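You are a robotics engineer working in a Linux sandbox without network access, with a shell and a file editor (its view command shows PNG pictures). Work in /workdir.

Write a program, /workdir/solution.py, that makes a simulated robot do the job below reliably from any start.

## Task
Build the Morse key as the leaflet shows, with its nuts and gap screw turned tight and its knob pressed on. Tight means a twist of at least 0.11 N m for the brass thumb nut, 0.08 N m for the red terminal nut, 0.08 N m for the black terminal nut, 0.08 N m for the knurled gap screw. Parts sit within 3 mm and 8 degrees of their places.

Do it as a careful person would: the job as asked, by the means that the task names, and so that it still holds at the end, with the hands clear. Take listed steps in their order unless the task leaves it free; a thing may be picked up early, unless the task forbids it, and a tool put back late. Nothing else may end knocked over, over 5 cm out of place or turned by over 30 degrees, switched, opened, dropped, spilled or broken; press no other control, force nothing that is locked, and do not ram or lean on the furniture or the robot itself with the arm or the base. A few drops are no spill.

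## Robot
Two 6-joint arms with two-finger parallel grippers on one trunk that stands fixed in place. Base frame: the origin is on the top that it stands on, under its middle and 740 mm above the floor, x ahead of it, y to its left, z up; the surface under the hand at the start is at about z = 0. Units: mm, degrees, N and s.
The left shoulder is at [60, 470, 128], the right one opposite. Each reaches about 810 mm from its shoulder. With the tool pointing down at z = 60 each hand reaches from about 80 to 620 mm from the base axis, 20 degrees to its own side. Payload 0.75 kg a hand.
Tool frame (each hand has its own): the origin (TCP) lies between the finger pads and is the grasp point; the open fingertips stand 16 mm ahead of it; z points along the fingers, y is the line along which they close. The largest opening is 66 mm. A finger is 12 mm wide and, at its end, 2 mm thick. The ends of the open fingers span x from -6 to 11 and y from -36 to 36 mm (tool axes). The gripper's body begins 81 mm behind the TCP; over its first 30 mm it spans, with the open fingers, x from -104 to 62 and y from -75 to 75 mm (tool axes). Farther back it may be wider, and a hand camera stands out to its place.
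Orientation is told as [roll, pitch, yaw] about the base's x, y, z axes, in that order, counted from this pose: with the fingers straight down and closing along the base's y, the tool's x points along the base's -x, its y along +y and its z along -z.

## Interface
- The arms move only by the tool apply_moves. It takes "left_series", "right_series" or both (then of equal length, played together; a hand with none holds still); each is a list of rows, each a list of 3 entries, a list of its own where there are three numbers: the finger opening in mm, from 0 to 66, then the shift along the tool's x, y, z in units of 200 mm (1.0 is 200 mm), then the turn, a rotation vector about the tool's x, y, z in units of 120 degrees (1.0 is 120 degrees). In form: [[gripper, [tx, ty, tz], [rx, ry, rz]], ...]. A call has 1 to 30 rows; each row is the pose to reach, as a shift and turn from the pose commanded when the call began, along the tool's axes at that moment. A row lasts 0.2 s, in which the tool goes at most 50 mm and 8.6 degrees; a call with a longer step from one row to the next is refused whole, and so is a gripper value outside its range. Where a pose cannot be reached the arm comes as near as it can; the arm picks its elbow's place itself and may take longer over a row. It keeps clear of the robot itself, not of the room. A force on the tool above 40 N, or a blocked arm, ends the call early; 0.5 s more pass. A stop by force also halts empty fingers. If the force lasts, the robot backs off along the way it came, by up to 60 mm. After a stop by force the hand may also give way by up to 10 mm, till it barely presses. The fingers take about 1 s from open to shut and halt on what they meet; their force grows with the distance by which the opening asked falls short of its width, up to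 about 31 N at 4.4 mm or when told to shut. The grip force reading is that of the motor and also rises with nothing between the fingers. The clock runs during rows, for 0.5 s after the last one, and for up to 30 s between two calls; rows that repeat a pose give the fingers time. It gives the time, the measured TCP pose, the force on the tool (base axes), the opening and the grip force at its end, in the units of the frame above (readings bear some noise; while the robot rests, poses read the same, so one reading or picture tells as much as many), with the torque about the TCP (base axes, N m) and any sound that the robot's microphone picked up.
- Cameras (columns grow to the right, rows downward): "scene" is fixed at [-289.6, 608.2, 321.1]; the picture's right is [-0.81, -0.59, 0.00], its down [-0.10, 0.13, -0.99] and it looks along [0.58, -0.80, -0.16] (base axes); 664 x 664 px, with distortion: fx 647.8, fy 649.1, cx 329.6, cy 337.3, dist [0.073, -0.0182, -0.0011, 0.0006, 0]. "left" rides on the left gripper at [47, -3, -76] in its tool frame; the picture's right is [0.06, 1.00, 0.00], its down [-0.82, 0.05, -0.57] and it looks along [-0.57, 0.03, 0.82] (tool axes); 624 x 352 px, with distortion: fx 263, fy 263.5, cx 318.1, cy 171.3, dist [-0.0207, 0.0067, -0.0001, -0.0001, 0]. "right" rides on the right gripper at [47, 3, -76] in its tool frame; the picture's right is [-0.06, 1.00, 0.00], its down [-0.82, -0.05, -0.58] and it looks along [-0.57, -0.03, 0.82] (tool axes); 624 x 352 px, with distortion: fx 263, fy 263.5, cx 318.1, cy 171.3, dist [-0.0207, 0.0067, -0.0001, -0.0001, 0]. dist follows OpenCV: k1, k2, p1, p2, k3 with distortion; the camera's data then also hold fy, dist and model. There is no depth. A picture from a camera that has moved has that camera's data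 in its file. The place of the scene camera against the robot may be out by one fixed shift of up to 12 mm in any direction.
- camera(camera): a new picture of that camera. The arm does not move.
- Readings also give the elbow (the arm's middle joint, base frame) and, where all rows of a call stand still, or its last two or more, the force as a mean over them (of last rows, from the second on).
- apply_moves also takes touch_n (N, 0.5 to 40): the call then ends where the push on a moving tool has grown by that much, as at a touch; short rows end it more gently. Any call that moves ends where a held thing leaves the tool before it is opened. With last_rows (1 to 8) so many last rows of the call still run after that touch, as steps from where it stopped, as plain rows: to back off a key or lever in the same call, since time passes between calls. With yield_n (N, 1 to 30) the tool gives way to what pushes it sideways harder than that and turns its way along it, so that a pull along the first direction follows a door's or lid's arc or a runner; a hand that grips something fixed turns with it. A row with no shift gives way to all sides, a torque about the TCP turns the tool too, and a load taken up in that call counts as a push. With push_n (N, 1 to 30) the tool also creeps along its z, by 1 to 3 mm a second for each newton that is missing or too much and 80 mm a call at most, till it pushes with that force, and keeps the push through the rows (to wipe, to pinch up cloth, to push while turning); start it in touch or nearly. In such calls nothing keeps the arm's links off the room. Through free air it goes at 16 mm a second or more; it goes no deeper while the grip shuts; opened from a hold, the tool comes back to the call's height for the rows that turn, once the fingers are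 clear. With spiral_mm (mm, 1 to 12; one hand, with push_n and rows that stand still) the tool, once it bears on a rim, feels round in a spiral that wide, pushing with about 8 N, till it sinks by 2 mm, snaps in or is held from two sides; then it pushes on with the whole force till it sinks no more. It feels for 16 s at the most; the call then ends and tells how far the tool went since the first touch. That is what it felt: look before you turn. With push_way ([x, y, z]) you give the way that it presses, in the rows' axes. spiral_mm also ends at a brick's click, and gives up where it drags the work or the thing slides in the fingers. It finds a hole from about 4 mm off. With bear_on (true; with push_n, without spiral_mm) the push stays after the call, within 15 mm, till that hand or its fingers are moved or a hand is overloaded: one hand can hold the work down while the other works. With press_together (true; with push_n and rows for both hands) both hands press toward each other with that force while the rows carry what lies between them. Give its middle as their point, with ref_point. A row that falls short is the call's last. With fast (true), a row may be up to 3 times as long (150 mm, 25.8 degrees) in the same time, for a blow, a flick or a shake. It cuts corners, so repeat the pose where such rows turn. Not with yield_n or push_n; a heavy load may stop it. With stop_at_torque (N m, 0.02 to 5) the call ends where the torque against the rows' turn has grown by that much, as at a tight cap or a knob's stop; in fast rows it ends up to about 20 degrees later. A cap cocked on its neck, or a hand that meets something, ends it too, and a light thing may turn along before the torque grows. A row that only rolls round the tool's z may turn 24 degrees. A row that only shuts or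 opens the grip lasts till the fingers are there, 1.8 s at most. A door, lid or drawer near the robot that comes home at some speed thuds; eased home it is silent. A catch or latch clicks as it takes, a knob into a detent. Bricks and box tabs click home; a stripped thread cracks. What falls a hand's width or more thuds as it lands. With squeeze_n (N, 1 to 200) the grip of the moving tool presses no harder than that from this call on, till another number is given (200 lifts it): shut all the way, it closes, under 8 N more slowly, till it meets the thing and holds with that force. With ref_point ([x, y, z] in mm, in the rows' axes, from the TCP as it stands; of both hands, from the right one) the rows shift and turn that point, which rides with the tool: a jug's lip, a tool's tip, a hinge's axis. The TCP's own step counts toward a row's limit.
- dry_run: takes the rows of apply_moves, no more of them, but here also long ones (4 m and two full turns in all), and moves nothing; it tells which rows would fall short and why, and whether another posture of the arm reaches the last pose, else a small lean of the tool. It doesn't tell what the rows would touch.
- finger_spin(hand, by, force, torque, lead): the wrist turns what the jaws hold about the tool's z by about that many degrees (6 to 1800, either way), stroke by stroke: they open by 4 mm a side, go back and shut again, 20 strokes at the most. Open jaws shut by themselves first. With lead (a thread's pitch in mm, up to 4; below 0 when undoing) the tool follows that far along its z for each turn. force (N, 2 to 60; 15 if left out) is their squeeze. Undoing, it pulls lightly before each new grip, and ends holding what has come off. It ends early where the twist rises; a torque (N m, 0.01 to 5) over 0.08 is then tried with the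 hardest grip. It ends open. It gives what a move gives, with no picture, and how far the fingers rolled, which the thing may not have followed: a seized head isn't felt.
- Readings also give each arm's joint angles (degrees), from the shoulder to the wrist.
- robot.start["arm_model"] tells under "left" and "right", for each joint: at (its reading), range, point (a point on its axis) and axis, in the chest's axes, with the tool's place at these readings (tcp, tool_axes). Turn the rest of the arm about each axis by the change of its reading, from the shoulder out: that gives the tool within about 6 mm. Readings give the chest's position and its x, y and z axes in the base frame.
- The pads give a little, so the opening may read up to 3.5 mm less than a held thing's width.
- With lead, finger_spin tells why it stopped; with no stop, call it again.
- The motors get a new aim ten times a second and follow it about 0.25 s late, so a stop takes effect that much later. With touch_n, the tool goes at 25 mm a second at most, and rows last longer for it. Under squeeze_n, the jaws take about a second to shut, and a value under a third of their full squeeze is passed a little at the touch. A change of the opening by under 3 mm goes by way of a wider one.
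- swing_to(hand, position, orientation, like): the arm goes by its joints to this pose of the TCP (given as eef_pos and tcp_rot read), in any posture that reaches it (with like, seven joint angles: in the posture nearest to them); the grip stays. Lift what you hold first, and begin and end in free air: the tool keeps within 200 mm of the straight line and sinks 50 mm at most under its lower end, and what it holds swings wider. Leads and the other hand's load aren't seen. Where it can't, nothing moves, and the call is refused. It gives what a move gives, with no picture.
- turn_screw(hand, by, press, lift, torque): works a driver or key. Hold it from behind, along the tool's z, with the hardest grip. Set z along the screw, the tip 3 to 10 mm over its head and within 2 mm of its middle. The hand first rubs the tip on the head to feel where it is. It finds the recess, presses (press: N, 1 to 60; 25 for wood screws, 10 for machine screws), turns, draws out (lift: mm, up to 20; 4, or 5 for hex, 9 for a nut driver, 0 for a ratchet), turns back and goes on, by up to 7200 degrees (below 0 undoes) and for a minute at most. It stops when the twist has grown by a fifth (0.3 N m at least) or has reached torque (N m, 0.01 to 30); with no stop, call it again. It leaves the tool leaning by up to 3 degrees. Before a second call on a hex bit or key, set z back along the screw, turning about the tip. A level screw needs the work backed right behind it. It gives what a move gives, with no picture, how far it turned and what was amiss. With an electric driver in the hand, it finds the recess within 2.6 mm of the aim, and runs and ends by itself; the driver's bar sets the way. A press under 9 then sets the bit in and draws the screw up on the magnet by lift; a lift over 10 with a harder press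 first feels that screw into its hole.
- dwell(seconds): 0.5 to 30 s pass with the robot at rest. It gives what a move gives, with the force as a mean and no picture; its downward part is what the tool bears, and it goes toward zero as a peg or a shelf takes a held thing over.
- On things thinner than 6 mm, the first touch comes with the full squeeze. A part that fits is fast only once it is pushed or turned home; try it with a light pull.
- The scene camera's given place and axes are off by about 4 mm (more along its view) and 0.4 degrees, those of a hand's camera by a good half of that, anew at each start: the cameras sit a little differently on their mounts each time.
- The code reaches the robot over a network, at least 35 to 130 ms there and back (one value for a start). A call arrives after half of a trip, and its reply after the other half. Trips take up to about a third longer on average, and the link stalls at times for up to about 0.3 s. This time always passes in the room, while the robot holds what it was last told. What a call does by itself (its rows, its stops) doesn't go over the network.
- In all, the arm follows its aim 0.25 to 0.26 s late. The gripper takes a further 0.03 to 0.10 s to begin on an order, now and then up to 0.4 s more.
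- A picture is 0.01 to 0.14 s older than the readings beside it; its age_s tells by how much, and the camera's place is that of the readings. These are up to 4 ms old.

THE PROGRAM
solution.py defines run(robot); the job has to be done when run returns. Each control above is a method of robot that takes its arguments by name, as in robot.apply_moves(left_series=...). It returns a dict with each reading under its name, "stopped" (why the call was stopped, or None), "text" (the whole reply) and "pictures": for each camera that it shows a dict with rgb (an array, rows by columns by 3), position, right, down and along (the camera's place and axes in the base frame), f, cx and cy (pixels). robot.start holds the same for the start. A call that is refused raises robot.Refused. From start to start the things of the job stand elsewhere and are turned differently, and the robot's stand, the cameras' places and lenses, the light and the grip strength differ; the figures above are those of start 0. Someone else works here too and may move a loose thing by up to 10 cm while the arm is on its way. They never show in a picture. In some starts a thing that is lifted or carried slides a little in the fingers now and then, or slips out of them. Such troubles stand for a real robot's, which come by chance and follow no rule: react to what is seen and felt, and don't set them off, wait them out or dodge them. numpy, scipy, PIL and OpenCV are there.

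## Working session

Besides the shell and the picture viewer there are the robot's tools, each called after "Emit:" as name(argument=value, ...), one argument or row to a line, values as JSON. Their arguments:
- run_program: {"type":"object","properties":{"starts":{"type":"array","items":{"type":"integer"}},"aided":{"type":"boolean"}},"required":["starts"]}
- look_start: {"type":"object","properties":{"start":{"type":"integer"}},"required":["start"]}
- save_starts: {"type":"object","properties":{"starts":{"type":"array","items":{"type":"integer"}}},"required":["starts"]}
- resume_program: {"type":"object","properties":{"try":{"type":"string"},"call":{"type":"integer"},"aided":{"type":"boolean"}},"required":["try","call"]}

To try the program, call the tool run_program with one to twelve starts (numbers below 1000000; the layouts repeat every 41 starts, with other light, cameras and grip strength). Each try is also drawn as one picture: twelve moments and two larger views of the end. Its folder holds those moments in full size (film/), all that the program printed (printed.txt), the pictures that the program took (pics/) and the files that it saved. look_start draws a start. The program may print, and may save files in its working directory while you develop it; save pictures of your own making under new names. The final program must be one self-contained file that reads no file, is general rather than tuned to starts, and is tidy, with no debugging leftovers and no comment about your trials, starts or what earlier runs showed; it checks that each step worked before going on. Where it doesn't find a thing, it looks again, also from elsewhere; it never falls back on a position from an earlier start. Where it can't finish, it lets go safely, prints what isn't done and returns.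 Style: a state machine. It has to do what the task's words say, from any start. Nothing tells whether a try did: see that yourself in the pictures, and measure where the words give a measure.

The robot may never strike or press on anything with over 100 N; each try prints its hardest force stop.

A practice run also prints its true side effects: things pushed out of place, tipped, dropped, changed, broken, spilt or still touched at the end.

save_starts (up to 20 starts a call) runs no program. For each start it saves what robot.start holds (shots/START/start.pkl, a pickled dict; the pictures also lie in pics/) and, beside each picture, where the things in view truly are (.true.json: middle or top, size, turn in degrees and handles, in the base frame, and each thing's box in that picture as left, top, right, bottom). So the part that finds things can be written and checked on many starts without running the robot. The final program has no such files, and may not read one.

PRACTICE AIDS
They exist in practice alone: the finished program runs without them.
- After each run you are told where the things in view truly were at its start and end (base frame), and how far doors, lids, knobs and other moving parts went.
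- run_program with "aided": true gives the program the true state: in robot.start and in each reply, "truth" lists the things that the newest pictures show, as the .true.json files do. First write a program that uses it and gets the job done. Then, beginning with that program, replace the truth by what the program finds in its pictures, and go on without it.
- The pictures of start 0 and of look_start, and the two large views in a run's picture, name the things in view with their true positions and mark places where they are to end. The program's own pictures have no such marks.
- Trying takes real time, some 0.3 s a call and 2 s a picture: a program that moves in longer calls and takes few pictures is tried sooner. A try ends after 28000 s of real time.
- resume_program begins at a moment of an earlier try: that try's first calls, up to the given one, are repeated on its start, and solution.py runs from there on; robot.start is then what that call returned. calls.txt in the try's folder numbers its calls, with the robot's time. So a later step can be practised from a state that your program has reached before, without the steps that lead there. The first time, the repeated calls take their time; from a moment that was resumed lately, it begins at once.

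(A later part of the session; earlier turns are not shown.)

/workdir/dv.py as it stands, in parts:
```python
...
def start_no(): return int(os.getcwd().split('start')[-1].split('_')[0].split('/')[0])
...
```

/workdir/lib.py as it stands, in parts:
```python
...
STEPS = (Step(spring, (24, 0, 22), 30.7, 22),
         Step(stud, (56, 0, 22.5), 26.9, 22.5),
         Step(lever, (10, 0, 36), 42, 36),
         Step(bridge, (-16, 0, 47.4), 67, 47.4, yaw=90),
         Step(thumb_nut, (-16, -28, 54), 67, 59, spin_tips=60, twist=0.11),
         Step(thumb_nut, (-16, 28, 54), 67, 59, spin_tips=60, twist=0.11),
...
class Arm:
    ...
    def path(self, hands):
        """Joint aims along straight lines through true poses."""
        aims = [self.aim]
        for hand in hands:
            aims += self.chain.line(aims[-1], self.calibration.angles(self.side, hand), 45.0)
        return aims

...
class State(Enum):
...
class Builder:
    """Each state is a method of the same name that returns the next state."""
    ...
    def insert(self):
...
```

```bash
cd /workdir; cat src/30_sight.py src/35_fit.py src/28_palette.py | cut -c1-125
```

```text
# ------------------------------------------------------------------ seeing

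class Picture:
    """One picture of a hand camera. Points are in the camera's frame: right, down, along."""

    def __init__(self, shot, balance=(1.0, 1.0, 1.0)):
        self.rgb = cv2.GaussianBlur(shot["rgb"].astype(np.float32), (0, 0), 0.6) * np.float32(balance)
        self.focus = np.array([shot["f"], shot.get("fy", shot["f"])])
        self.centre = np.array([shot["cx"], shot["cy"]])
        self.dist = np.array(shot.get("dist", np.zeros(5)), float)
        self.size = np.array(self.rgb.shape[1::-1])

    @cached_property
    def shows(self):
        """For each pixel and stuff, from 0 to 1: the chance that it shows that stuff."""
        like = np.exp(likeness(self.rgb))
        like[..., BLACK] += like[..., FINGER]
        like[..., FINGER] = like[..., BLACK]
        return np.float16(like / (like[..., :FINGER].sum(axis=2, keepdims=True) + 0.3))

    @cached_property
    def contrast(self):
        """For each pixel: how much brighter, redder and yellower it is than the colours around it."""
        around = cv2.medianBlur(np.uint8(self.rgb.clip(0, 255)), 41).astype(np.float32)
        return np.float16(tone(self.rgb) - tone(around))

    @cached_property
    def odd(self):
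        """For each pixel, from 0 to 1: how much a dull colour differs from the colours around it."""
        differs = np.linalg.norm(np.float32(self.contrast[..., 1:]), axis=2)
        return np.clip(differs / 0.018 - 0.3, 0, 1) * (1 - self.shows[..., [BRASS, RED, WOOD, GREEN]].sum(axis=2))

    @cached_property
    def glare(self):
        """For each pixel, from 0 to 1: how much it outshines the colours around it, as polished metal can."""
        return np.clip(self.contrast[..., 0] / 0.1 - 0.6, 0, 1) * (self.rgb.min(axis=2) > 150)

    @cached_property
    def paper(self):
        """The pixels of white areas that are larger than any steel part."""
        white = np.uint8((tone(self.rgb)[..., 0] > 6.1) & (self.shows[..., STEEL] > 0.5))
        _, labels, boxes, _ = cv2.connectedComponentsWithStats(white)
        return cv2.dilate(white * (boxes[:, 2:4].max(axis=1) > 70)[labels], np.ones((3, 3))) > 0

    @cached_property
    def bluish(self):
        """For each pixel, from 0 to 1: how surely it lies on a bluish thing, or within a ring of it."""
        bluer = np.clip(-self.contrast[..., 2] / 0.03 - 0.4, 0, 1) * np.clip(0.8 - tone(self.rgb)[..., 2] / 0.025, 0, 1)
        return cv2.morphologyEx(bluer, cv2.MORPH_CLOSE, cv2.getStructuringElement(cv2.MORPH_ELLIPSE, (11, 11)))

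    def distort(self, flat):
        k1, k2, p1, p2, k3 = self.dist
        x, y = flat[..., 0], flat[..., 1]
        rr = np.minimum(x * x + y * y, 4.0)
        gain = 1 + rr * (k1 + rr * (k2 + rr * k3))
        return np.stack([x * gain + 2 * p1 * x * y + p2 * (rr + 2 * x * x),
                         y * gain + 2 * p2 * x * y + p1 * (rr + 2 * y * y)], axis=-1)

    def pixels(self, points):
        points = np.asarray(points, float)
        return self.distort(points[..., :2] / np.maximum(points[..., 2:], 1.0)) * self.focus + self.centre

    def rays(self, pixels):
        goal = (np.asarray(pixels, float) - self.centre) / self.focus
        flat = goal.copy()
        for _ in range(3):
            flat += goal - self.distort(flat)
        return np.concatenate([flat, np.ones_like(flat[..., :1])], axis=-1)

    def holds(self, pixels, margin=3):
        return np.all((pixels >= margin) & (pixels <= self.size - 1 - margin), axis=-1)

    def silhouette(self, bodies, grow=0, without=None):
        """The pixels that these (shape, pose) pairs cover."""
        mask = np.zeros(self.rgb.shape[:2], np.uint8)
        for shape, at in bodies:
            for solid in shape.solids:
                points = carry(at, solid.points)
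                if solid is not without and points[:, 2].max() > 20:
                    corners = cv2.convexHull(np.int32(16 * self.pixels(points).clip(-4000, 4000)))
                    cv2.fillConvexPoly(mask, corners, 1, shift=4)
        return cv2.dilate(mask, np.ones((2 * grow + 1, 2 * grow + 1))) > 0

    def sample(self, pixels):
        """Colours at a table of pixel positions."""
        return cv2.remap(self.rgb, pixels.astype(np.float32), None, cv2.INTER_LINEAR, borderMode=cv2.BORDER_REPLICATE)


def tone(rgb):
    """Log brightness, red over green and yellow over blue."""
    total = rgb.sum(axis=-1) + 20.0
    red, green, blue = rgb[..., 0], rgb[..., 1], rgb[..., 2]
    return np.stack([np.log(total), (red - green) / total, ((red + green) / 2 - blue) / total], axis=-1)


def likeness(rgb):
    """For each colour, the log likelihood that it shows each stuff (last axis)."""
    tones = tone(rgb)
    result = np.full(rgb.shape[:-1] + (MIRROR + 1,), 0.02, np.float32)
    for stuff, share, middle, spread in PALETTE:
        distance = np.square((tones - np.float32(middle)) / np.float32(spread)).sum(axis=-1)
        result[..., stuff] += share / np.prod(spread) / 15.7 * (1 + distance / 8) ** -5.5
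    return np.log(result)


def cast(rays, bodies):
    """For rays from the camera: the depth and number of the first piece that each meets among (shape, pose) pairs."""
    normals = np.vstack([s.planes[:, :3] @ at[:3, :3].T for s, at in bodies])
    offsets = np.concatenate([s.planes[:, 3] - s.planes[:, :3] @ at[:3, :3].T @ at[:3, 3] for s, at in bodies])
    counts = np.concatenate([s.counts for s, _ in bodies])
    firsts = np.cumsum(counts) - counts
    slope = rays.astype(np.float32) @ normals.T.astype(np.float32)
    slope[slope == 0] = 1e-9
    depth = -offsets.astype(np.float32) / slope
    enter = np.maximum.reduceat(np.where(slope < 0, depth, 0), firsts, axis=1)
    leave = np.minimum.reduceat(np.where(slope > 0, depth, 1e9), firsts, axis=1)
    enter[enter >= leave] = 1e9
    piece = enter.argmin(axis=1)
    return enter[np.arange(len(rays)), piece], piece


class Outline:
    """Points along the visible edges of a shape, with their outward normals and the stuffs on both sides."""

    def __init__(self, picture, shape, at, others, step=3.0):
        corners = carry(at, shape.points)
        spots = picture.pixels(corners)
        first, last = shape.ends.T
        facing = np.einsum("esk,ek->es", shape.sides, inv(at)[:3, 3] - shape.points[first]) > 0
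        rim = facing[:, 0] != facing[:, 1]
        ahead = np.maximum(corners[first, 2], corners[last, 2]) > 30
        edges = np.flatnonzero((rim | (facing[:, 0] & shape.sharp)) & ahead)
        span = np.minimum(np.linalg.norm(spots[first[edges]] - spots[last[edges]], axis=1), 900)
        counts = np.ceil(span / step).astype(int) * (span > 0.3)
        edge = np.repeat(edges, counts)
        share = (np.arange(len(edge)) - np.repeat(np.cumsum(counts) - counts, counts) + 0.5) / np.repeat(counts, counts)
        weight = np.repeat(span / np.maximum(counts, 1), counts) / step
        way = corners[last[edge]] - corners[first[edge]]
        seen = corners[first[edge]] + share[:, None] * way
        pixels = picture.pixels(seen)
        keep = picture.holds(pixels) & (seen[:, 2] > 30)
        edge, weight, way, seen, pixels = (values[keep] for values in (edge, weight, way, seen, pixels))
        normal = unit(picture.pixels(seen + 0.1 * unit(way)) - pixels)[:, ::-1] * [1, -1]
        inward = picture.pixels(seen + 0.1 * unit(carry(at, shape.middles)[shape.owner[edge]] - seen)) - pixels
        normal *= -np.sign(np.sum(normal * inward, axis=1, keepdims=True))
        bodies = [(shape, at)] + list(others)
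        stuffs = np.concatenate([s.stuff for s, _ in bodies])
        depth, piece = cast(picture.rays(np.vstack([pixels - 0.7 * normal, pixels + 2.0 * normal])), bodies)
        stuff = np.where(depth < 1e8, stuffs[piece], -1).reshape(2, -1)
        depth, piece = depth.reshape(2, -1), piece.reshape(2, -1)
        slack = 1.5 + 0.025 * seen[:, 2]
        keep = (piece[0] == shape.owner[edge]) & (depth[1] > seen[:, 2] - slack)
        keep &= ~rim[edge] | (stuff[0] != stuff[1]) | (depth[1] > seen[:, 2] + 2 * slack)
        self.points = carry(inv(at), seen[keep])
        self.pixels, self.normal, self.weight = pixels[keep], normal[keep], weight[keep]
        self.inner, self.outer = stuff[0, keep], np.where(stuff[1] == MIRROR, -1, stuff[1])[keep]
        self.faint = (self.inner == self.outer) | np.isin(self.inner, (HOLE, MIRROR))
        self.faint |= (self.inner == BLACK) & (self.outer == FINGER)

    def __len__(self):
        return len(self.points)

    def search(self, picture, reach):
        """Move along each normal to the edge that fits best; gives its distance (pixels) and how good it is."""
        steps = np.arange(-reach - 3, reach + 4)
        strip = picture.sample(self.pixels[:, None] + steps[None, :, None] * self.normal[:, None])
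        rows = np.arange(len(self))
        change = np.linalg.norm(strip[:, 2:] - strip[:, :-2], axis=2)
        level = np.sqrt(np.linalg.norm(strip[:, 2:] + strip[:, :-2], axis=2) + 30)
        middle, before, after = change[:, 2:-2], change[:, 1:-3], change[:, 3:-1]
        strength = (change / level)[:, 2:-2]
        like = likeness(strip)
        inner = like[rows, :, self.inner]
        rivals = np.where(np.arange(MIRROR + 1) == self.inner[:, None, None], -9, like)[:, :, :FINGER].max(axis=2)
        outer = np.where((self.outer >= 0)[:, None], like[rows, :, self.outer], rivals)
        vote = np.tanh((inner - outer) / 3)
        inside, outside = (vote[:, :-6] + vote[:, 1:-5]) / 2, (vote[:, 5:-1] + vote[:, 6:]) / 2
        match = np.clip((inside - outside) / 1.5, 0.0, 1.0)
        own = np.tanh(np.clip(inner - like.max(axis=2) + 4, 0, 4) / 2)
        own[self.inner == MIRROR] = 0.8
        match = np.where(self.faint[:, None], 0.5 * own[:, 5:-1], match)
        worth = strength ** 2 / (strength ** 2 + 0.5) * match * ((middle >= before) & (middle > after))
        best = np.argmax(worth * np.exp(-0.5 * (steps[3:-3] / (0.7 * reach)) ** 2), axis=1)
        low, top, high = before[rows, best], middle[rows, best], after[rows, best]
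        fine = np.clip((high - low) / (2 * np.maximum(2 * top - low - high, 1e-3)), -0.5, 0.5)
        return steps[3:-3][best] + fine, worth[rows, best]


class Fit:
    """The pose of a shape in a picture, found by drawing its outline to the edges, starting from an uncertain guess."""

    FLOOR = spread_of([0.08, 0.08, 0.25, 0.08, 0.08, 0.05])

    def __init__(self, picture, shape, guess, spread, others=(), used=None):
        self.picture, self.shape, self.others, self.used = picture, shape, others, used
        self.at, self.spread, self.quality, self.length, self.score = guess, spread, 0.0, 0.0, -99.0
        self.information, self.pull = np.zeros((6, 6)), np.zeros(6)
        outline = Outline(picture, shape, guess, others, 4.0)
        if len(outline) < 6:
            return
        slope = self.slopes(outline)
        doubt = 2.5 * np.sqrt(np.percentile(np.sum(slope @ spread * slope, axis=1), 80))
        if doubt > 7:
            self.slide(outline, int(min(doubt, 48)))
        for reach in (12, 8, 5, 3, 3) if doubt > 16 else (7, 5, 3, 3) if doubt > 4 else (4, 3, 3):
            self.refine(guess, spread, reach)

    def slopes(self, outline):
        """How far each point of the outline moves along its normal as the pose changes."""
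        points = carry(self.at, outline.points)
        normal = outline.normal * self.picture.focus
        shift = np.column_stack([normal / points[:, 2:], -np.sum(normal * points[:, :2], axis=1) / points[:, 2] ** 2])
        return np.hstack([shift, np.radians(np.cross(points - self.at[:3, 3], shift))])

    def slide(self, outline, reach):
        """Shift the outline across the picture to where its inside has the right colours and its outside has not."""
        keep = ~outline.faint
        if not keep.any():
            return
        steps = np.arange(-reach, reach + 1, 1 + reach // 20)
        shifts = np.stack(np.meshgrid(steps, steps), axis=-1).reshape(-1, 2)
        weight = outline.weight[keep] * np.where(outline.inner[keep] == BLACK, 1, 2)
        score = -0.02 * weight.sum() * np.sum(np.square(shifts / reach), axis=1)
        for side in (-2, 2):
            spots = np.round(outline.pixels[keep] + side * outline.normal[keep]).astype(int) + shifts[:, None]
            spots = np.clip(spots, 0, self.picture.size - 1)
            score -= side * (self.picture.shows[spots[..., 1], spots[..., 0], outline.inner[keep]] @ weight)
        middle = outline.pixels.mean(axis=0)
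        rays = unit(self.picture.rays([middle, middle + shifts[score.argmax()]]))
        moved = pose(axes=swing(*rays)) @ self.at
        slope = self.slopes(outline)
        gain = np.linalg.solve(slope.T @ slope / len(slope) + np.linalg.inv(self.spread), slope.T @ slope / len(slope))
        self.at = nudged(self.at, gain @ offset(self.at, moved))

    def refine(self, guess, spread, reach):
        outline = Outline(self.picture, self.shape, self.at, self.others, 2.5)
        if len(outline) < 6:
            self.quality = 0.0
            return
        distance, worth = outline.search(self.picture, reach)
        share = outline.weight * (1.0 if self.used is None else self.used(outline.points))
        edges = outline.pixels + outline.normal * distance[:, None]
        prior = np.linalg.inv(spread)
        for _ in range(5):
            miss = np.sum((self.picture.pixels(carry(self.at, outline.points)) - edges) * outline.normal, axis=1)
            weight = worth * share / (1 + (3 * miss / reach) ** 2) ** 2
            slope = self.slopes(outline)
            information = slope.T @ (slope * weight[:, None])
            step = -np.linalg.solve(information + prior, slope.T @ (weight * miss) + prior @ offset(guess, self.at))
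            self.at = nudged(self.at, step)
        damping = np.linalg.inv(np.eye(6) + information @ turned_spread(self.FLOOR, swing(UP, unit(self.at[:3, 3]))))
        self.information = damping @ information
        self.pull = damping @ (-slope.T @ (weight * miss) - information @ step)
        self.spread = np.linalg.inv(self.information + prior)
        self.length = 2.5 * share.sum()
        self.quality = weight.sum() / max(share.sum(), 1e-6)
        self.score = np.where(outline.faint, 2 * (weight - 0.06 * share), weight - 0.3 * share).sum()


class View:
    """A picture with the true pose of its camera and the pieces of the robot in it. Poses are in the robot's frame."""

    def __init__(self, picture, camera, fingers):
        self.picture, self.camera = picture, camera
        self.own = fingers + self.framed([(TRUNK, np.eye(4))])

    def framed(self, bodies):
        return [(shape, inv(self.camera) @ at) for shape, at in bodies]

    def fit(self, shape, guess, spread, others=()):
        back = inv(self.camera)
        fit = Fit(self.picture, shape, back @ guess, turned_spread(spread, back), self.own + self.framed(others))
        fit.place, fit.doubt = self.camera @ fit.at, turned_spread(fit.spread, self.camera)
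        return fit

    def pixels(self, points):
        return self.picture.pixels(carry(inv(self.camera), points))

    def at_height(self, point, height):
        """Where the line of sight to a point has this height."""
        ray = point - self.camera[:3, 3]
        return point + ray * (height - point[2]) / ray[2]

    def sample(self, table, points):
        """The values that a table of the picture's size has where these points are seen; 0 outside."""
        return cv2.remap(np.float32(table), np.float32(self.pixels(points).clip(-9, 9999)), None, cv2.INTER_LINEAR)

    def shade(self, points):
        """The log brightness at a table of points."""
        return np.log(self.picture.sample(self.pixels(points).clip(-9, 9999)).sum(axis=2) + 30)

    def cover(self, bodies, grow=0, without=None):
        return self.picture.silhouette(self.framed(bodies), grow, without)

    @cached_property
    def clear(self):
        """The pixels that the robot leaves free."""
        clear = ~self.picture.silhouette(self.own, 5)
        clear[int(0.85 * len(clear)):] = False
        return clear

# The colours of each stuff, once the board is balanced to BOARD_COLOUR: share, middle tone and spread of the tone.
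BOARD_COLOUR = np.array([84.0, 110.0, 90.0])
PALETTE = [
    (GREEN, 0.8, (5.65, -0.084, 0.023), (0.22, 0.009, 0.006)),
    (GREEN, 0.2, (5.15, -0.080, 0.025), (0.25, 0.012, 0.008)),
    (TABLE, 0.7, (6.22, 0.018, 0.049), (0.20, 0.005, 0.006)),
    (TABLE, 0.3, (5.75, 0.020, 0.057), (0.25, 0.006, 0.008)),
    (BLACK, 0.25, (4.45, -0.045, 0.028), (0.28, 0.034, 0.016)),
    (BLACK, 0.45, (4.88, 0.010, 0.020), (0.20, 0.010, 0.010)),
    (BLACK, 0.3, (5.25, 0.005, 0.007), (0.30, 0.006, 0.006)),
    (BRASS, 0.6, (5.35, 0.076, 0.259), (0.60, 0.041, 0.042)),
    (BRASS, 0.1, (6.45, 0.040, 0.200), (0.12, 0.035, 0.045)),
    (BRASS, 0.3, (5.70, 0.107, 0.266), (0.30, 0.012, 0.018)),
    (RED, 0.65, (5.42, 0.379, 0.226), (0.35, 0.045, 0.028)),
    (RED, 0.35, (5.85, 0.214, 0.122), (0.30, 0.050, 0.030)),
    (STEEL, 0.7, (5.85, 0.004, 0.019), (0.27, 0.006, 0.008)),
    (STEEL, 0.3, (6.44, 0.001, 0.005), (0.20, 0.005, 0.009)),
    (BLUE, 0.5, (4.79, -0.074, -0.067), (0.35, 0.024, 0.036)),
    (BLUE, 0.5, (5.32, -0.059, -0.070), (0.28, 0.016, 0.022)),
    (WOOD, 1.0, (5.70, 0.072, 0.150), (0.35, 0.014, 0.018)),
    (FINGER, 1.0, (4.72, 0.002, 0.031), (0.30, 0.014, 0.013)),
    (HOLE, 1.0, (4.5, 0.02, 0.1), (0.6, 0.1, 0.15)),
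]
```

```bash
cd /workdir; cat > hard.py <<'E'
"short runs at the hard parts of a layout"
import dv
from lib import *
FIRST={18:8,13:1,22:1}
def main(robot):
    k=dv.start_no()%41;n=dict(set=0)
    if k in FIRST:
        def patch(b,state): b.todo.insert(0,b.todo.pop(FIRST[k]));Builder.MOST_SURVEYS=4
        return dv.main(robot,patch=patch,until=lambda b,s:s is State.INSERT)
    def until(b,s):
        n['set']+=s is State.SET_DOWN
        return n['set']>9 or b.step is STEPS[6] or (b.step is STEPS[5] and s is State.TIGHTEN)
    dv.main(robot,until=until)
E
cat > solution.py <<'E'
import sys;sys.path.insert(0,'/workdir')
import hard
def run(robot): hard.main(robot)
E
python3 -c "import hard"
```

```text
(no output)
```

Emit:
run_program(
  starts=[342,383,424,346,387,428,341,382,423,350,391,432],
  aided=true,
)

```text
start 342: the program ran to its end; ended at 1030 s after 704 calls; force stops 0; side effects: key nut0 is still touched; picture: runs/049_start342/film.png
truly, at the start (base frame, mm): contact stud middle [485.0, 184.0, 16.0], turned -12.0 degrees; coil spring middle [507.0, 90.0, 16.0], turned 143.0 degrees; key lever middle [484.0, -64.0, 32.0], turned -90.0 degrees; bearing bridge middle [419.0, 126.0, 22.0], turned -90.0 degrees; finger disc middle [444.0, -239.0, 21.0], turned -90.0 degrees; brass thumb nut middle [270.0, 238.0, 9.0], turned 6.0 degrees; brass thumb nut middle [390.0, 213.0, 16.0], turned 144.0 degrees; knurled gap screw middle [198.0, -267.0, 16.0], turned -94.0 degrees; key knob middle [135.0, 17.0, 14.0], turned -140.0 degrees; red terminal nut middle [124.0, -99.0, 9.0], turned 81.0 degrees; black terminal nut middle [274.0, -81.0, 18.0], turned 69.0 degrees; key base middle [349.0, -60.0, 43.0], turned -90.0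 degrees; green work board middle [374.0, -64.0, 14.0], turned -90.0 degrees; orange t-shirt middle [278.0, 398.0, 51.0]; morse key leaflet middle [652.0, 12.0, 133.0], turned -91.0 degrees; folded blue t-shirt middle [583.0, 387.0, 29.0], turned -89.0 degrees
truly, at the end (base frame, mm): contact stud middle [349.0, -116.0, 38.0], turned -178.0 degrees; coil spring middle [349.0, -85.0, 38.0], turned 158.0 degrees; key lever middle [349.0, -69.0, 58.0], turned -89.0 degrees; bearing bridge middle [349.0, -44.0, 60.0], turned 0.0 degrees; finger disc middle [444.0, -239.0, 21.0], turned -90.0 degrees; brass thumb nut middle [259.0, 15.0, 73.0], turned 157.0 degrees; knurled gap screw middle [198.0, -267.0, 16.0], turned -94.0 degrees; key knob middle [135.0, 17.0, 14.0], turned -140.0 degrees; red terminal nut middle [124.0, -99.0, 9.0], turned 81.0 degrees; black terminal nut middle [274.0, -81.0, 18.0], turned 69.0 degrees; key base middle [348.0, -60.0, 43.0], turned -90.0 degrees; green work board middle [374.0, -64.0, 14.0], turned -90.0 degrees; green t-shirt middle [328.0, -518.0, 42.0]; orange t-shirt middle [278.0, 398.0, 51.0]; morse key leaflet middle [652.0, 12.0, 133.0], turned -91.0 degrees
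left 6

start 383: the program ran to its end; ended at 656 s after 446 calls; force stops 0; side effects: none; picture: runs/049_start383/film.png
truly, at the start (base frame, mm): contact stud middle [485.0, 184.0, 16.0], turned -12.0 degrees; coil spring middle [507.0, 90.0, 16.0], turned 143.0 degrees; key lever middle [484.0, -64.0, 32.0], turned -90.0 degrees; bearing bridge middle [419.0, 126.0, 22.0], turned -90.0 degrees; finger disc middle [444.0, -239.0, 21.0], turned -90.0 degrees; brass thumb nut middle [270.0, 238.0, 9.0], turned 6.0 degrees; brass thumb nut middle [390.0, 213.0, 16.0], turned 144.0 degrees; knurled gap screw middle [198.0, -267.0, 16.0], turned -94.0 degrees; key knob middle [135.0, 17.0, 14.0], turned -140.0 degrees; red terminal nut middle [124.0, -99.0, 9.0], turned 81.0 degrees; black terminal nut middle [274.0, -81.0, 18.0], turned 69.0 degrees; key base middle [349.0, -60.0, 43.0], turned -90.0 degrees; green work board middle [374.0, -64.0, 14.0], turned -90.0 degrees; orange t-shirt middle [278.0, 398.0, 51.0]; morse key leaflet middle [652.0, 12.0, 133.0], turned -91.0 degrees; folded blue t-shirt middle [583.0, 387.0, 29.0], turned -89.0 degrees
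truly, at the end (base frame, mm): contact stud middle [349.0, -116.0, 38.0], turned -179.0 degrees; coil spring middle [349.0, -84.0, 38.0], turned 128.0 degrees; key lever middle [350.0, -69.0, 58.0], turned -90.0 degrees; bearing bridge middle [350.0, -44.0, 60.0], turned 0.0 degrees; finger disc middle [444.0, -239.0, 21.0], turned -90.0 degrees; brass thumb nut middle [377.0, -44.0, 75.0], turned -127.0 degrees; brass thumb nut middle [321.0, -44.0, 70.0], turned -137.0 degrees; knurled gap screw middle [198.0, -267.0, 16.0], turned -94.0 degrees; key knob middle [135.0, 17.0, 14.0], turned -140.0 degrees; red terminal nut middle [124.0, -99.0, 9.0], turned 81.0 degrees; black terminal nut middle [274.0, -81.0, 18.0], turned 69.0 degrees; key base middle [349.0, -60.0, 43.0], turned -90.0 degrees; green work board middle [374.0, -64.0, 14.0], turned -90.0 degrees; orange t-shirt middle [278.0, 398.0, 51.0]; morse key leaflet middle [652.0, 12.0, 133.0], turned -91.0 degrees; folded blue t-shirt middle [583.0, 387.0, 29.0], turned -89.0 degrees
left 6

start 424: the program ran to its end; ended at 798 s after 545 calls; force stops 0; side effects: none; picture: runs/049_start424/film.png
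truly, at the start (base frame, mm): contact stud middle [485.0, 184.0, 16.0], turned -12.0 degrees; coil spring middle [507.0, 90.0, 16.0], turned 143.0 degrees; key lever middle [484.0, -64.0, 32.0], turned -90.0 degrees; bearing bridge middle [419.0, 126.0, 22.0], turned -90.0 degrees; finger disc middle [444.0, -239.0, 21.0], turned -90.0 degrees; brass thumb nut middle [270.0, 238.0, 9.0], turned 6.0 degrees; brass thumb nut middle [390.0, 213.0, 16.0], turned 144.0 degrees; knurled gap screw middle [198.0, -267.0, 16.0], turned -94.0 degrees; key knob middle [135.0, 17.0, 14.0], turned -140.0 degrees; red terminal nut middle [124.0, -99.0, 9.0], turned 81.0 degrees; black terminal nut middle [274.0, -81.0, 18.0], turned 69.0 degrees; key base middle [349.0, -60.0, 43.0], turned -90.0 degrees; green work board middle [374.0, -64.0, 14.0], turned -90.0 degrees; orange t-shirt middle [278.0, 398.0, 51.0]; morse key leaflet middle [652.0, 12.0, 133.0], turned -91.0 degrees; folded blue t-shirt middle [582.0, 387.0, 29.0], turned -89.0 degrees
truly, at the end (base frame, mm): contact stud middle [350.0, -116.0, 38.0], turned -178.0 degrees; coil spring middle [349.0, -84.0, 38.0], turned -22.0 degrees; key lever middle [349.0, -69.0, 58.0], turned -90.0 degrees; bearing bridge middle [350.0, -44.0, 60.0], turned -1.0 degrees; finger disc middle [444.0, -239.0, 21.0], turned -90.0 degrees; brass thumb nut middle [377.0, -44.0, 75.0], turned -127.0 degrees; brass thumb nut middle [321.0, -44.0, 70.0], turned -7.0 degrees; knurled gap screw middle [198.0, -267.0, 16.0], turned -94.0 degrees; key knob middle [135.0, 17.0, 14.0], turned -140.0 degrees; red terminal nut middle [124.0, -99.0, 9.0], turned 81.0 degrees; black terminal nut middle [274.0, -81.0, 18.0], turned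 69.0 degrees; key base middle [349.0, -60.0, 43.0], turned -90.0 degrees; green work board middle [374.0, -64.0, 14.0], turned -90.0 degrees; orange t-shirt middle [278.0, 398.0, 51.0]; morse key leaflet middle [652.0, 12.0, 133.0], turned -91.0 degrees; folded blue t-shirt middle [582.0, 387.0, 29.0], turned -89.0 degrees
left 6

start 346: the program ran to its end; ended at 402 s after 210 calls; force stops 0; side effects: key knob is still touched; picture: runs/049_start346/film.png
truly, at the start (base frame, mm): contact stud middle [512.0, 155.0, 16.0], turned 142.0 degrees; coil spring middle [418.0, -134.0, 16.0], turned 161.0 degrees; key lever middle [484.0, -64.0, 32.0], turned -90.0 degrees; bearing bridge middle [419.0, 126.0, 22.0], turned -90.0 degrees; finger disc middle [444.0, -239.0, 21.0], turned -90.0 degrees; brass thumb nut middle [259.0, 97.0, 16.0], turned 165.0 degrees; brass thumb nut middle [492.0, 112.0, 16.0], turned 171.0 degrees; knurled gap screw middle [266.0, -175.0, 25.0], turned 23.0 degrees; key knob middle [407.0, -433.0, 12.0], turned 0.0 degrees; red terminal nut middle [193.0, -224.0, 8.0], turned 80.0 degrees; black terminal nut middle [345.0, -326.0, 18.0], turned 35.0 degrees; key base middle [349.0, -60.0, 43.0], turned -90.0 degrees; green work board middle [374.0, -64.0, 14.0], turned -90.0 degrees; morse key leaflet middle [661.0, -2.0, 133.0], turned -89.0 degrees; green t-shirt middle [329.0, -518.0, 42.0]; orange t-shirt middle [278.0, 398.0, 51.0]
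truly, at the end (base frame, mm): contact stud middle [512.0, 155.0, 16.0], turned 142.0 degrees; coil spring middle [418.0, -134.0, 16.0], turned 161.0 degrees; key lever middle [484.0, -64.0, 32.0], turned -90.0 degrees; bearing bridge middle [419.0, 126.0, 22.0], turned -90.0 degrees; finger disc middle [444.0, -239.0, 21.0], turned -90.0 degrees; brass thumb nut middle [259.0, 97.0, 16.0], turned 165.0 degrees; brass thumb nut middle [492.0, 112.0, 16.0], turned 171.0 degrees; knurled gap screw middle [266.0, -175.0, 25.0], turned 23.0 degrees; key knob middle [262.0, 10.0, 81.0], turned -89.0 degrees; red terminal nut middle [193.0, -224.0, 8.0], turned 80.0 degrees; black terminal nut middle [345.0, -326.0, 18.0], turned 35.0 degrees; key base middle [349.0, -60.0, 43.0], turned -90.0 degrees; green work board middle [374.0, -64.0, 14.0], turned -90.0 degrees; orange t-shirt middle [278.0, 398.0, 51.0]; folded blue t-shirt middle [582.0, 387.0, 29.0], turned -89.0 degrees; morse key leaflet middle [661.0, -2.0, 133.0], turned -89.0 degrees
left 11

start 387: the program ran to its end; ended at 364 s after 199 calls; force stops 0; side effects: key knob is still touched; picture: runs/049_start387/film.png
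truly, at the start (base frame, mm): contact stud middle [512.0, 155.0, 16.0], turned 142.0 degrees; coil spring middle [418.0, -134.0, 16.0], turned 161.0 degrees; key lever middle [484.0, -64.0, 32.0], turned -90.0 degrees; bearing bridge middle [419.0, 126.0, 22.0], turned -90.0 degrees; finger disc middle [444.0, -239.0, 21.0], turned -90.0 degrees; brass thumb nut middle [259.0, 97.0, 16.0], turned 165.0 degrees; brass thumb nut middle [492.0, 112.0, 16.0], turned 171.0 degrees; knurled gap screw middle [266.0, -175.0, 25.0], turned 23.0 degrees; key knob middle [407.0, -433.0, 12.0], turned 0.0 degrees; red terminal nut middle [193.0, -224.0, 8.0], turned 80.0 degrees; black terminal nut middle [345.0, -326.0, 18.0], turned 35.0 degrees; grey caddy middle [319.0, 688.0, 21.0], turned -90.0 degrees; key base middle [349.0, -60.0, 43.0], turned -90.0 degrees; orange t-shirt middle [278.0, 398.0, 51.0]; green work board middle [374.0, -64.0, 14.0], turned -90.0 degrees; folded blue t-shirt middle [583.0, 387.0, 29.0], turned -89.0 degrees
truly, at the end (base frame, mm): contact stud middle [512.0, 155.0, 16.0], turned 142.0 degrees; coil spring middle [418.0, -134.0, 16.0], turned 160.0 degrees; key lever middle [484.0, -64.0, 32.0], turned -90.0 degrees; bearing bridge middle [419.0, 126.0, 22.0], turned -90.0 degrees; finger disc middle [444.0, -239.0, 21.0], turned -90.0 degrees; brass thumb nut middle [259.0, 97.0, 16.0], turned 165.0 degrees; brass thumb nut middle [492.0, 112.0, 16.0], turned 171.0 degrees; knurled gap screw middle [266.0, -175.0, 25.0], turned 22.0 degrees; key knob middle [264.0, 7.0, 79.0], turned -90.0 degrees; red terminal nut middle [193.0, -224.0, 8.0], turned 80.0 degrees; black terminal nut middle [345.0, -326.0, 18.0], turned 35.0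 degrees; key base middle [349.0, -60.0, 43.0], turned -90.0 degrees; green work board middle [374.0, -64.0, 14.0], turned -90.0 degrees; orange t-shirt middle [278.0, 398.0, 51.0]; folded blue t-shirt middle [583.0, 387.0, 29.0], turned -89.0 degrees; folded blue t-shirt middle [588.0, 393.0, 10.0], turned -91.0 degrees
left 11

start 428: the program ran to its end; ended at 161 s after 89 calls; force stops 0; side effects: key knob is still touched; picture: runs/049_start428/film.png
truly, at the start (base frame, mm): contact stud middle [512.0, 155.0, 16.0], turned 142.0 degrees; coil spring middle [418.0, -134.0, 16.0], turned 161.0 degrees; key lever middle [484.0, -64.0, 32.0], turned -90.0 degrees; bearing bridge middle [419.0, 126.0, 22.0], turned -90.0 degrees; finger disc middle [444.0, -239.0, 21.0], turned -90.0 degrees; brass thumb nut middle [259.0, 97.0, 16.0], turned 165.0 degrees; brass thumb nut middle [492.0, 112.0, 16.0], turned 171.0 degrees; knurled gap screw middle [266.0, -175.0, 25.0], turned 23.0 degrees; key knob middle [407.0, -433.0, 12.0], turned 0.0 degrees; red terminal nut middle [193.0, -224.0, 8.0], turned 80.0 degrees; black terminal nut middle [345.0, -326.0, 18.0], turned 35.0 degrees; key base middle [349.0, -60.0, 43.0], turned -90.0 degrees; green work board middle [374.0, -64.0, 14.0], turned -90.0 degrees; morse key leaflet middle [661.0, -2.0, 133.0], turned -89.0 degrees; orange t-shirt middle [278.0, 398.0, 51.0]; green t-shirt middle [328.0, -518.0, 42.0]
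truly, at the end (base frame, mm): contact stud middle [512.0, 155.0, 16.0], turned 142.0 degrees; coil spring middle [418.0, -134.0, 16.0], turned 160.0 degrees; key lever middle [484.0, -64.0, 32.0], turned -90.0 degrees; bearing bridge middle [419.0, 126.0, 22.0], turned -90.0 degrees; finger disc middle [444.0, -239.0, 21.0], turned -90.0 degrees; brass thumb nut middle [259.0, 97.0, 16.0], turned 165.0 degrees; brass thumb nut middle [492.0, 112.0, 16.0], turned 171.0 degrees; knurled gap screw middle [266.0, -175.0, 25.0], turned 22.0 degrees; key knob middle [261.0, 10.0, 81.0], turned -87.0 degrees; red terminal nut middle [193.0, -224.0, 8.0], turned 80.0 degrees; black terminal nut middle [345.0, -326.0, 18.0], turned 35.0 degrees; key base middle [349.0, -60.0, 43.0], turned -90.0 degrees; green work board middle [374.0, -64.0, 14.0], turned -90.0 degrees; orange t-shirt middle [278.0, 398.0, 51.0]; folded blue t-shirt middle [583.0, 387.0, 29.0], turned -89.0 degrees; folded blue t-shirt middle [588.0, 393.0, 10.0], turned -91.0 degrees
left 11

start 341: the program ran to its end; ended at 331 s after 173 calls; force stops 0; side effects: key anvil is still touched; picture: runs/049_start341/film.png
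truly, at the start (base frame, mm): contact stud middle [548.0, -70.0, 6.0], turned -62.0 degrees; coil spring middle [393.0, 190.0, 16.0], turned 38.0 degrees; key lever middle [484.0, -64.0, 32.0], turned -90.0 degrees; bearing bridge middle [419.0, 126.0, 22.0], turned -90.0 degrees; finger disc middle [444.0, -239.0, 21.0], turned -90.0 degrees; brass thumb nut middle [436.0, 200.0, 16.0], turned -88.0 degrees; brass thumb nut middle [478.0, 92.0, 16.0], turned 83.0 degrees; knurled gap screw middle [446.0, -319.0, 25.0], turned 7.0 degrees; key knob middle [223.0, -245.0, 23.0], turned -104.0 degrees; red terminal nut middle [395.0, -333.0, 18.0], turned -176.0 degrees; black terminal nut middle [419.0, -106.0, 18.0], turned 116.0 degrees; grey caddy middle [319.0, 688.0, 21.0], turned -90.0 degrees; key base middle [349.0, -60.0, 43.0], turned -90.0 degrees; green work board middle [374.0, -64.0, 14.0], turned -90.0 degrees; orange t-shirt middle [278.0, 398.0, 51.0]; green t-shirt middle [328.0, -518.0, 42.0]
truly, at the end (base frame, mm): contact stud middle [167.0, -35.0, 66.0], turned -59.0 degrees; key lever middle [484.0, -64.0, 32.0], turned -90.0 degrees; bearing bridge middle [419.0, 126.0, 22.0], turned -90.0 degrees; finger disc middle [444.0, -239.0, 21.0], turned -90.0 degrees; brass thumb nut middle [478.0, 92.0, 16.0], turned 83.0 degrees; knurled gap screw middle [446.0, -319.0, 25.0], turned 7.0 degrees; key knob middle [223.0, -245.0, 23.0], turned -104.0 degrees; red terminal nut middle [395.0, -333.0, 18.0], turned -177.0 degrees; black terminal nut middle [419.0, -106.0, 18.0], turned 116.0 degrees; key base middle [349.0, -60.0, 43.0], turned -90.0 degrees; green work board middle [374.0, -64.0, 14.0], turned -90.0 degrees; orange t-shirt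 middle [278.0, 398.0, 51.0]; folded blue t-shirt middle [583.0, 387.0, 29.0], turned -89.0 degrees; folded blue t-shirt middle [588.0, 393.0, 10.0], turned -91.0 degrees
left 11

start 382: the program ran to its end; ended at 322 s after 164 calls; force stops 0; side effects: key anvil is still touched; picture: runs/049_start382/film.png
truly, at the start (base frame, mm): contact stud middle [548.0, -70.0, 6.0], turned -62.0 degrees; coil spring middle [393.0, 190.0, 16.0], turned 38.0 degrees; key lever middle [484.0, -64.0, 32.0], turned -90.0 degrees; bearing bridge middle [419.0, 126.0, 22.0], turned -90.0 degrees; finger disc middle [444.0, -239.0, 21.0], turned -90.0 degrees; brass thumb nut middle [436.0, 200.0, 16.0], turned -88.0 degrees; brass thumb nut middle [478.0, 92.0, 16.0], turned 83.0 degrees; knurled gap screw middle [446.0, -319.0, 25.0], turned 7.0 degrees; red terminal nut middle [395.0, -333.0, 18.0], turned -176.0 degrees; black terminal nut middle [419.0, -106.0, 18.0], turned 116.0 degrees; key base middle [349.0, -60.0, 43.0], turned -90.0 degrees; green work board middle [374.0, -64.0, 14.0], turned -90.0 degrees; green t-shirt middle [328.0, -518.0, 42.0]; morse key leaflet middle [668.0, -38.0, 133.0], turned -91.0 degrees; orange t-shirt middle [278.0, 398.0, 51.0]
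truly, at the end (base frame, mm): contact stud middle [172.0, -37.0, 66.0], turned -56.0 degrees; coil spring middle [393.0, 190.0, 16.0], turned 38.0 degrees; key lever middle [484.0, -64.0, 32.0], turned -90.0 degrees; bearing bridge middle [419.0, 126.0, 22.0], turned -90.0 degrees; finger disc middle [444.0, -239.0, 21.0], turned -90.0 degrees; brass thumb nut middle [436.0, 200.0, 16.0], turned -88.0 degrees; brass thumb nut middle [478.0, 92.0, 16.0], turned 83.0 degrees; knurled gap screw middle [446.0, -319.0, 25.0], turned 7.0 degrees; key knob middle [223.0, -245.0, 23.0], turned -104.0 degrees; red terminal nut middle [395.0, -333.0, 18.0], turned -177.0 degrees; black terminal nut middle [419.0, -106.0, 18.0], turned 116.0 degrees; key base middle [349.0, -60.0, 43.0], turned -90.0 degrees; green work board middle [374.0, -64.0, 14.0], turned -90.0 degrees; orange t-shirt middle [278.0, 398.0, 51.0]; folded blue t-shirt middle [583.0, 387.0, 29.0], turned -89.0 degrees; folded blue t-shirt middle [588.0, 393.0, 10.0], turned -91.0 degrees
left 11

start 423: the program ran to its end; ended at 676 s after 356 calls; force stops 0; side effects: key anvil is still touched; picture: runs/049_start423/film.png
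truly, at the start (base frame, mm): contact stud middle [548.0, -70.0, 6.0], turned -62.0 degrees; coil spring middle [393.0, 190.0, 16.0], turned 38.0 degrees; key lever middle [484.0, -64.0, 32.0], turned -90.0 degrees; bearing bridge middle [419.0, 126.0, 22.0], turned -90.0 degrees; finger disc middle [444.0, -239.0, 21.0], turned -90.0 degrees; brass thumb nut middle [478.0, 92.0, 16.0], turned 83.0 degrees; knurled gap screw middle [446.0, -319.0, 25.0], turned 7.0 degrees; key knob middle [223.0, -245.0, 23.0], turned -104.0 degrees; red terminal nut middle [395.0, -333.0, 18.0], turned -176.0 degrees; black terminal nut middle [419.0, -106.0, 18.0], turned 116.0 degrees; key base middle [349.0, -60.0, 43.0], turned -90.0 degrees; green work board middle [374.0, -64.0, 14.0], turned -90.0 degrees; green t-shirt middle [329.0, -518.0, 42.0]; morse key leaflet middle [668.0, -38.0, 133.0], turned -91.0 degrees; orange t-shirt middle [278.0, 398.0, 51.0]; folded blue t-shirt middle [582.0, 387.0, 29.0], turned -89.0 degrees
truly, at the end (base frame, mm): contact stud middle [263.0, 16.0, 73.0], turned 152.0 degrees; key lever middle [484.0, -64.0, 32.0], turned -90.0 degrees; bearing bridge middle [419.0, 126.0, 22.0], turned -90.0 degrees; finger disc middle [444.0, -239.0, 21.0], turned -90.0 degrees; brass thumb nut middle [478.0, 92.0, 16.0], turned 83.0 degrees; knurled gap screw middle [446.0, -319.0, 25.0], turned 7.0 degrees; key knob middle [223.0, -245.0, 23.0], turned -104.0 degrees; red terminal nut middle [395.0, -333.0, 18.0], turned -176.0 degrees; black terminal nut middle [419.0, -106.0, 18.0], turned 116.0 degrees; key base middle [349.0, -60.0, 43.0], turned -90.0 degrees; green work board middle [374.0, -64.0, 14.0], turned -90.0 degrees; orange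 t-shirt middle [278.0, 398.0, 51.0]; folded blue t-shirt middle [582.0, 387.0, 29.0], turned -89.0 degrees; folded blue t-shirt middle [588.0, 394.0, 10.0], turned -91.0 degrees; morse key leaflet middle [668.0, -38.0, 133.0], turned -91.0 degrees
left 11

start 350: the program ran to its end; ended at 233 s after 128 calls; force stops 0; side effects: key anvil is still touched; picture: runs/049_start350/film.png
truly, at the start (base frame, mm): contact stud middle [116.0, -123.0, 7.0], turned -55.0 degrees; coil spring middle [220.0, -29.0, 16.0], turned 32.0 degrees; key lever middle [484.0, -64.0, 32.0], turned -90.0 degrees; bearing bridge middle [419.0, 126.0, 22.0], turned -90.0 degrees; finger disc middle [444.0, -239.0, 21.0], turned -90.0 degrees; brass thumb nut middle [476.0, 119.0, 16.0], turned -133.0 degrees; brass thumb nut middle [248.0, 77.0, 16.0], turned 27.0 degrees; knurled gap screw middle [539.0, -69.0, 16.0], turned -178.0 degrees; key knob middle [229.0, -350.0, 23.0], turned -109.0 degrees; red terminal nut middle [303.0, -371.0, 9.0], turned 89.0 degrees; black terminal nut middle [482.0, -193.0, 18.0], turned 56.0 degrees; orange t-shirt middle [278.0, 398.0, 51.0]; folded blue t-shirt middle [582.0, 387.0, 29.0], turned -89.0 degrees; folded blue t-shirt middle [588.0, 394.0, 10.0], turned -91.0 degrees; grey caddy middle [319.0, 688.0, 21.0], turned -90.0 degrees; green t-shirt middle [329.0, -518.0, 42.0]
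truly, at the end (base frame, mm): contact stud middle [116.0, -122.0, 68.0], turned -54.0 degrees; key lever middle [484.0, -64.0, 32.0], turned -90.0 degrees; bearing bridge middle [419.0, 126.0, 22.0], turned -90.0 degrees; finger disc middle [444.0, -239.0, 21.0], turned -90.0 degrees; brass thumb nut middle [476.0, 119.0, 16.0], turned -133.0 degrees; brass thumb nut middle [248.0, 77.0, 16.0], turned 27.0 degrees; knurled gap screw middle [539.0, -69.0, 16.0], turned -178.0 degrees; key knob middle [229.0, -350.0, 23.0], turned -109.0 degrees; red terminal nut middle [303.0, -371.0, 9.0], turned 89.0 degrees; black terminal nut middle [482.0, -193.0, 18.0], turned 56.0 degrees; orange t-shirt middle [278.0, 398.0, 51.0]; key base middle [349.0, -60.0, 43.0], turned -90.0 degrees; green work board middle [374.0, -64.0, 14.0], turned -90.0 degrees; folded blue t-shirt middle [582.0, 387.0, 29.0], turned -89.0 degrees; folded blue t-shirt middle [588.0, 394.0, 10.0], turned -91.0 degrees; grey caddy middle [319.0, 688.0, 21.0], turned -90.0 degrees
left 11

start 391: the program ran to its end; ended at 109 s after 62 calls; force stops 0; side effects: key anvil is still touched; picture: runs/049_start391/film.png
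truly, at the start (base frame, mm): coil spring middle [220.0, -29.0, 16.0], turned 32.0 degrees; key lever middle [484.0, -64.0, 32.0], turned -90.0 degrees; bearing bridge middle [419.0, 126.0, 22.0], turned -90.0 degrees; finger disc middle [444.0, -239.0, 21.0], turned -90.0 degrees; brass thumb nut middle [476.0, 119.0, 16.0], turned -133.0 degrees; brass thumb nut middle [248.0, 77.0, 16.0], turned 27.0 degrees; knurled gap screw middle [539.0, -69.0, 16.0], turned -178.0 degrees; key knob middle [229.0, -350.0, 23.0], turned -109.0 degrees; red terminal nut middle [302.0, -371.0, 9.0], turned 89.0 degrees; black terminal nut middle [482.0, -193.0, 18.0], turned 56.0 degrees; orange t-shirt middle [278.0, 398.0, 51.0]; folded blue t-shirt middle [583.0, 387.0, 29.0], turned -89.0 degrees; folded blue t-shirt middle [588.0, 393.0, 10.0], turned -91.0 degrees; grey caddy middle [319.0, 688.0, 21.0], turned -90.0 degrees; green t-shirt middle [328.0, -518.0, 42.0]; key base middle [349.0, -60.0, 43.0], turned -90.0 degrees
truly, at the end (base frame, mm): contact stud middle [116.0, -124.0, 68.0], turned -55.0 degrees; coil spring middle [220.0, -29.0, 16.0], turned 32.0 degrees; key lever middle [484.0, -64.0, 32.0], turned -90.0 degrees; bearing bridge middle [419.0, 126.0, 22.0], turned -90.0 degrees; finger disc middle [444.0, -239.0, 21.0], turned -90.0 degrees; brass thumb nut middle [476.0, 119.0, 16.0], turned -133.0 degrees; brass thumb nut middle [248.0, 77.0, 16.0], turned 27.0 degrees; knurled gap screw middle [539.0, -69.0, 16.0], turned -178.0 degrees; key knob middle [229.0, -350.0, 23.0], turned -109.0 degrees; red terminal nut middle [302.0, -371.0, 9.0], turned 89.0 degrees; black terminal nut middle [482.0, -193.0, 18.0], turned 56.0 degrees; orange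 t-shirt middle [278.0, 398.0, 51.0]; key base middle [349.0, -60.0, 43.0], turned -90.0 degrees; green work board middle [374.0, -64.0, 14.0], turned -90.0 degrees; folded blue t-shirt middle [583.0, 387.0, 29.0], turned -89.0 degrees; folded blue t-shirt middle [588.0, 393.0, 10.0], turned -91.0 degrees
left 11

start 432: the program ran to its end; ended at 177 s after 99 calls; force stops 0; side effects: key anvil is still touched; picture: runs/049_start432/film.png
truly, at the start (base frame, mm): contact stud middle [116.0, -123.0, 7.0], turned -55.0 degrees; coil spring middle [220.0, -29.0, 16.0], turned 32.0 degrees; key lever middle [484.0, -64.0, 32.0], turned -90.0 degrees; bearing bridge middle [419.0, 126.0, 22.0], turned -90.0 degrees; finger disc middle [444.0, -239.0, 21.0], turned -90.0 degrees; brass thumb nut middle [476.0, 119.0, 16.0], turned -133.0 degrees; brass thumb nut middle [248.0, 77.0, 16.0], turned 27.0 degrees; knurled gap screw middle [539.0, -69.0, 16.0], turned -178.0 degrees; key knob middle [229.0, -350.0, 23.0], turned -109.0 degrees; red terminal nut middle [302.0, -371.0, 9.0], turned 89.0 degrees; black terminal nut middle [482.0, -193.0, 18.0], turned 56.0 degrees; grey caddy middle [319.0, 688.0, 21.0], turned -90.0 degrees; orange t-shirt middle [278.0, 398.0, 51.0]; folded blue t-shirt middle [583.0, 387.0, 29.0], turned -89.0 degrees; folded blue t-shirt middle [588.0, 393.0, 10.0], turned -91.0 degrees; green t-shirt middle [328.0, -518.0, 42.0]
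truly, at the end (base frame, mm): contact stud middle [71.0, -180.0, 65.0], turned -46.0 degrees; coil spring middle [220.0, -29.0, 16.0], turned 32.0 degrees; key lever middle [484.0, -64.0, 32.0], turned -90.0 degrees; bearing bridge middle [419.0, 126.0, 22.0], turned -90.0 degrees; finger disc middle [444.0, -239.0, 21.0], turned -90.0 degrees; brass thumb nut middle [476.0, 119.0, 16.0], turned -133.0 degrees; brass thumb nut middle [248.0, 77.0, 16.0], turned 27.0 degrees; knurled gap screw middle [539.0, -69.0, 16.0], turned -178.0 degrees; key knob middle [229.0, -350.0, 23.0], turned -109.0 degrees; red terminal nut middle [302.0, -371.0, 9.0], turned 89.0 degrees; black terminal nut middle [482.0, -193.0, 18.0], turned 56.0 degrees; orange t-shirt middle [278.0, 398.0, 51.0]; key base middle [349.0, -60.0, 43.0], turned -90.0 degrees; green work board middle [374.0, -64.0, 14.0], turned -90.0 degrees; folded blue t-shirt middle [583.0, 387.0, 29.0], turned -89.0 degrees; folded blue t-shirt middle [588.0, 393.0, 10.0], turned -91.0 degrees
left 11
```

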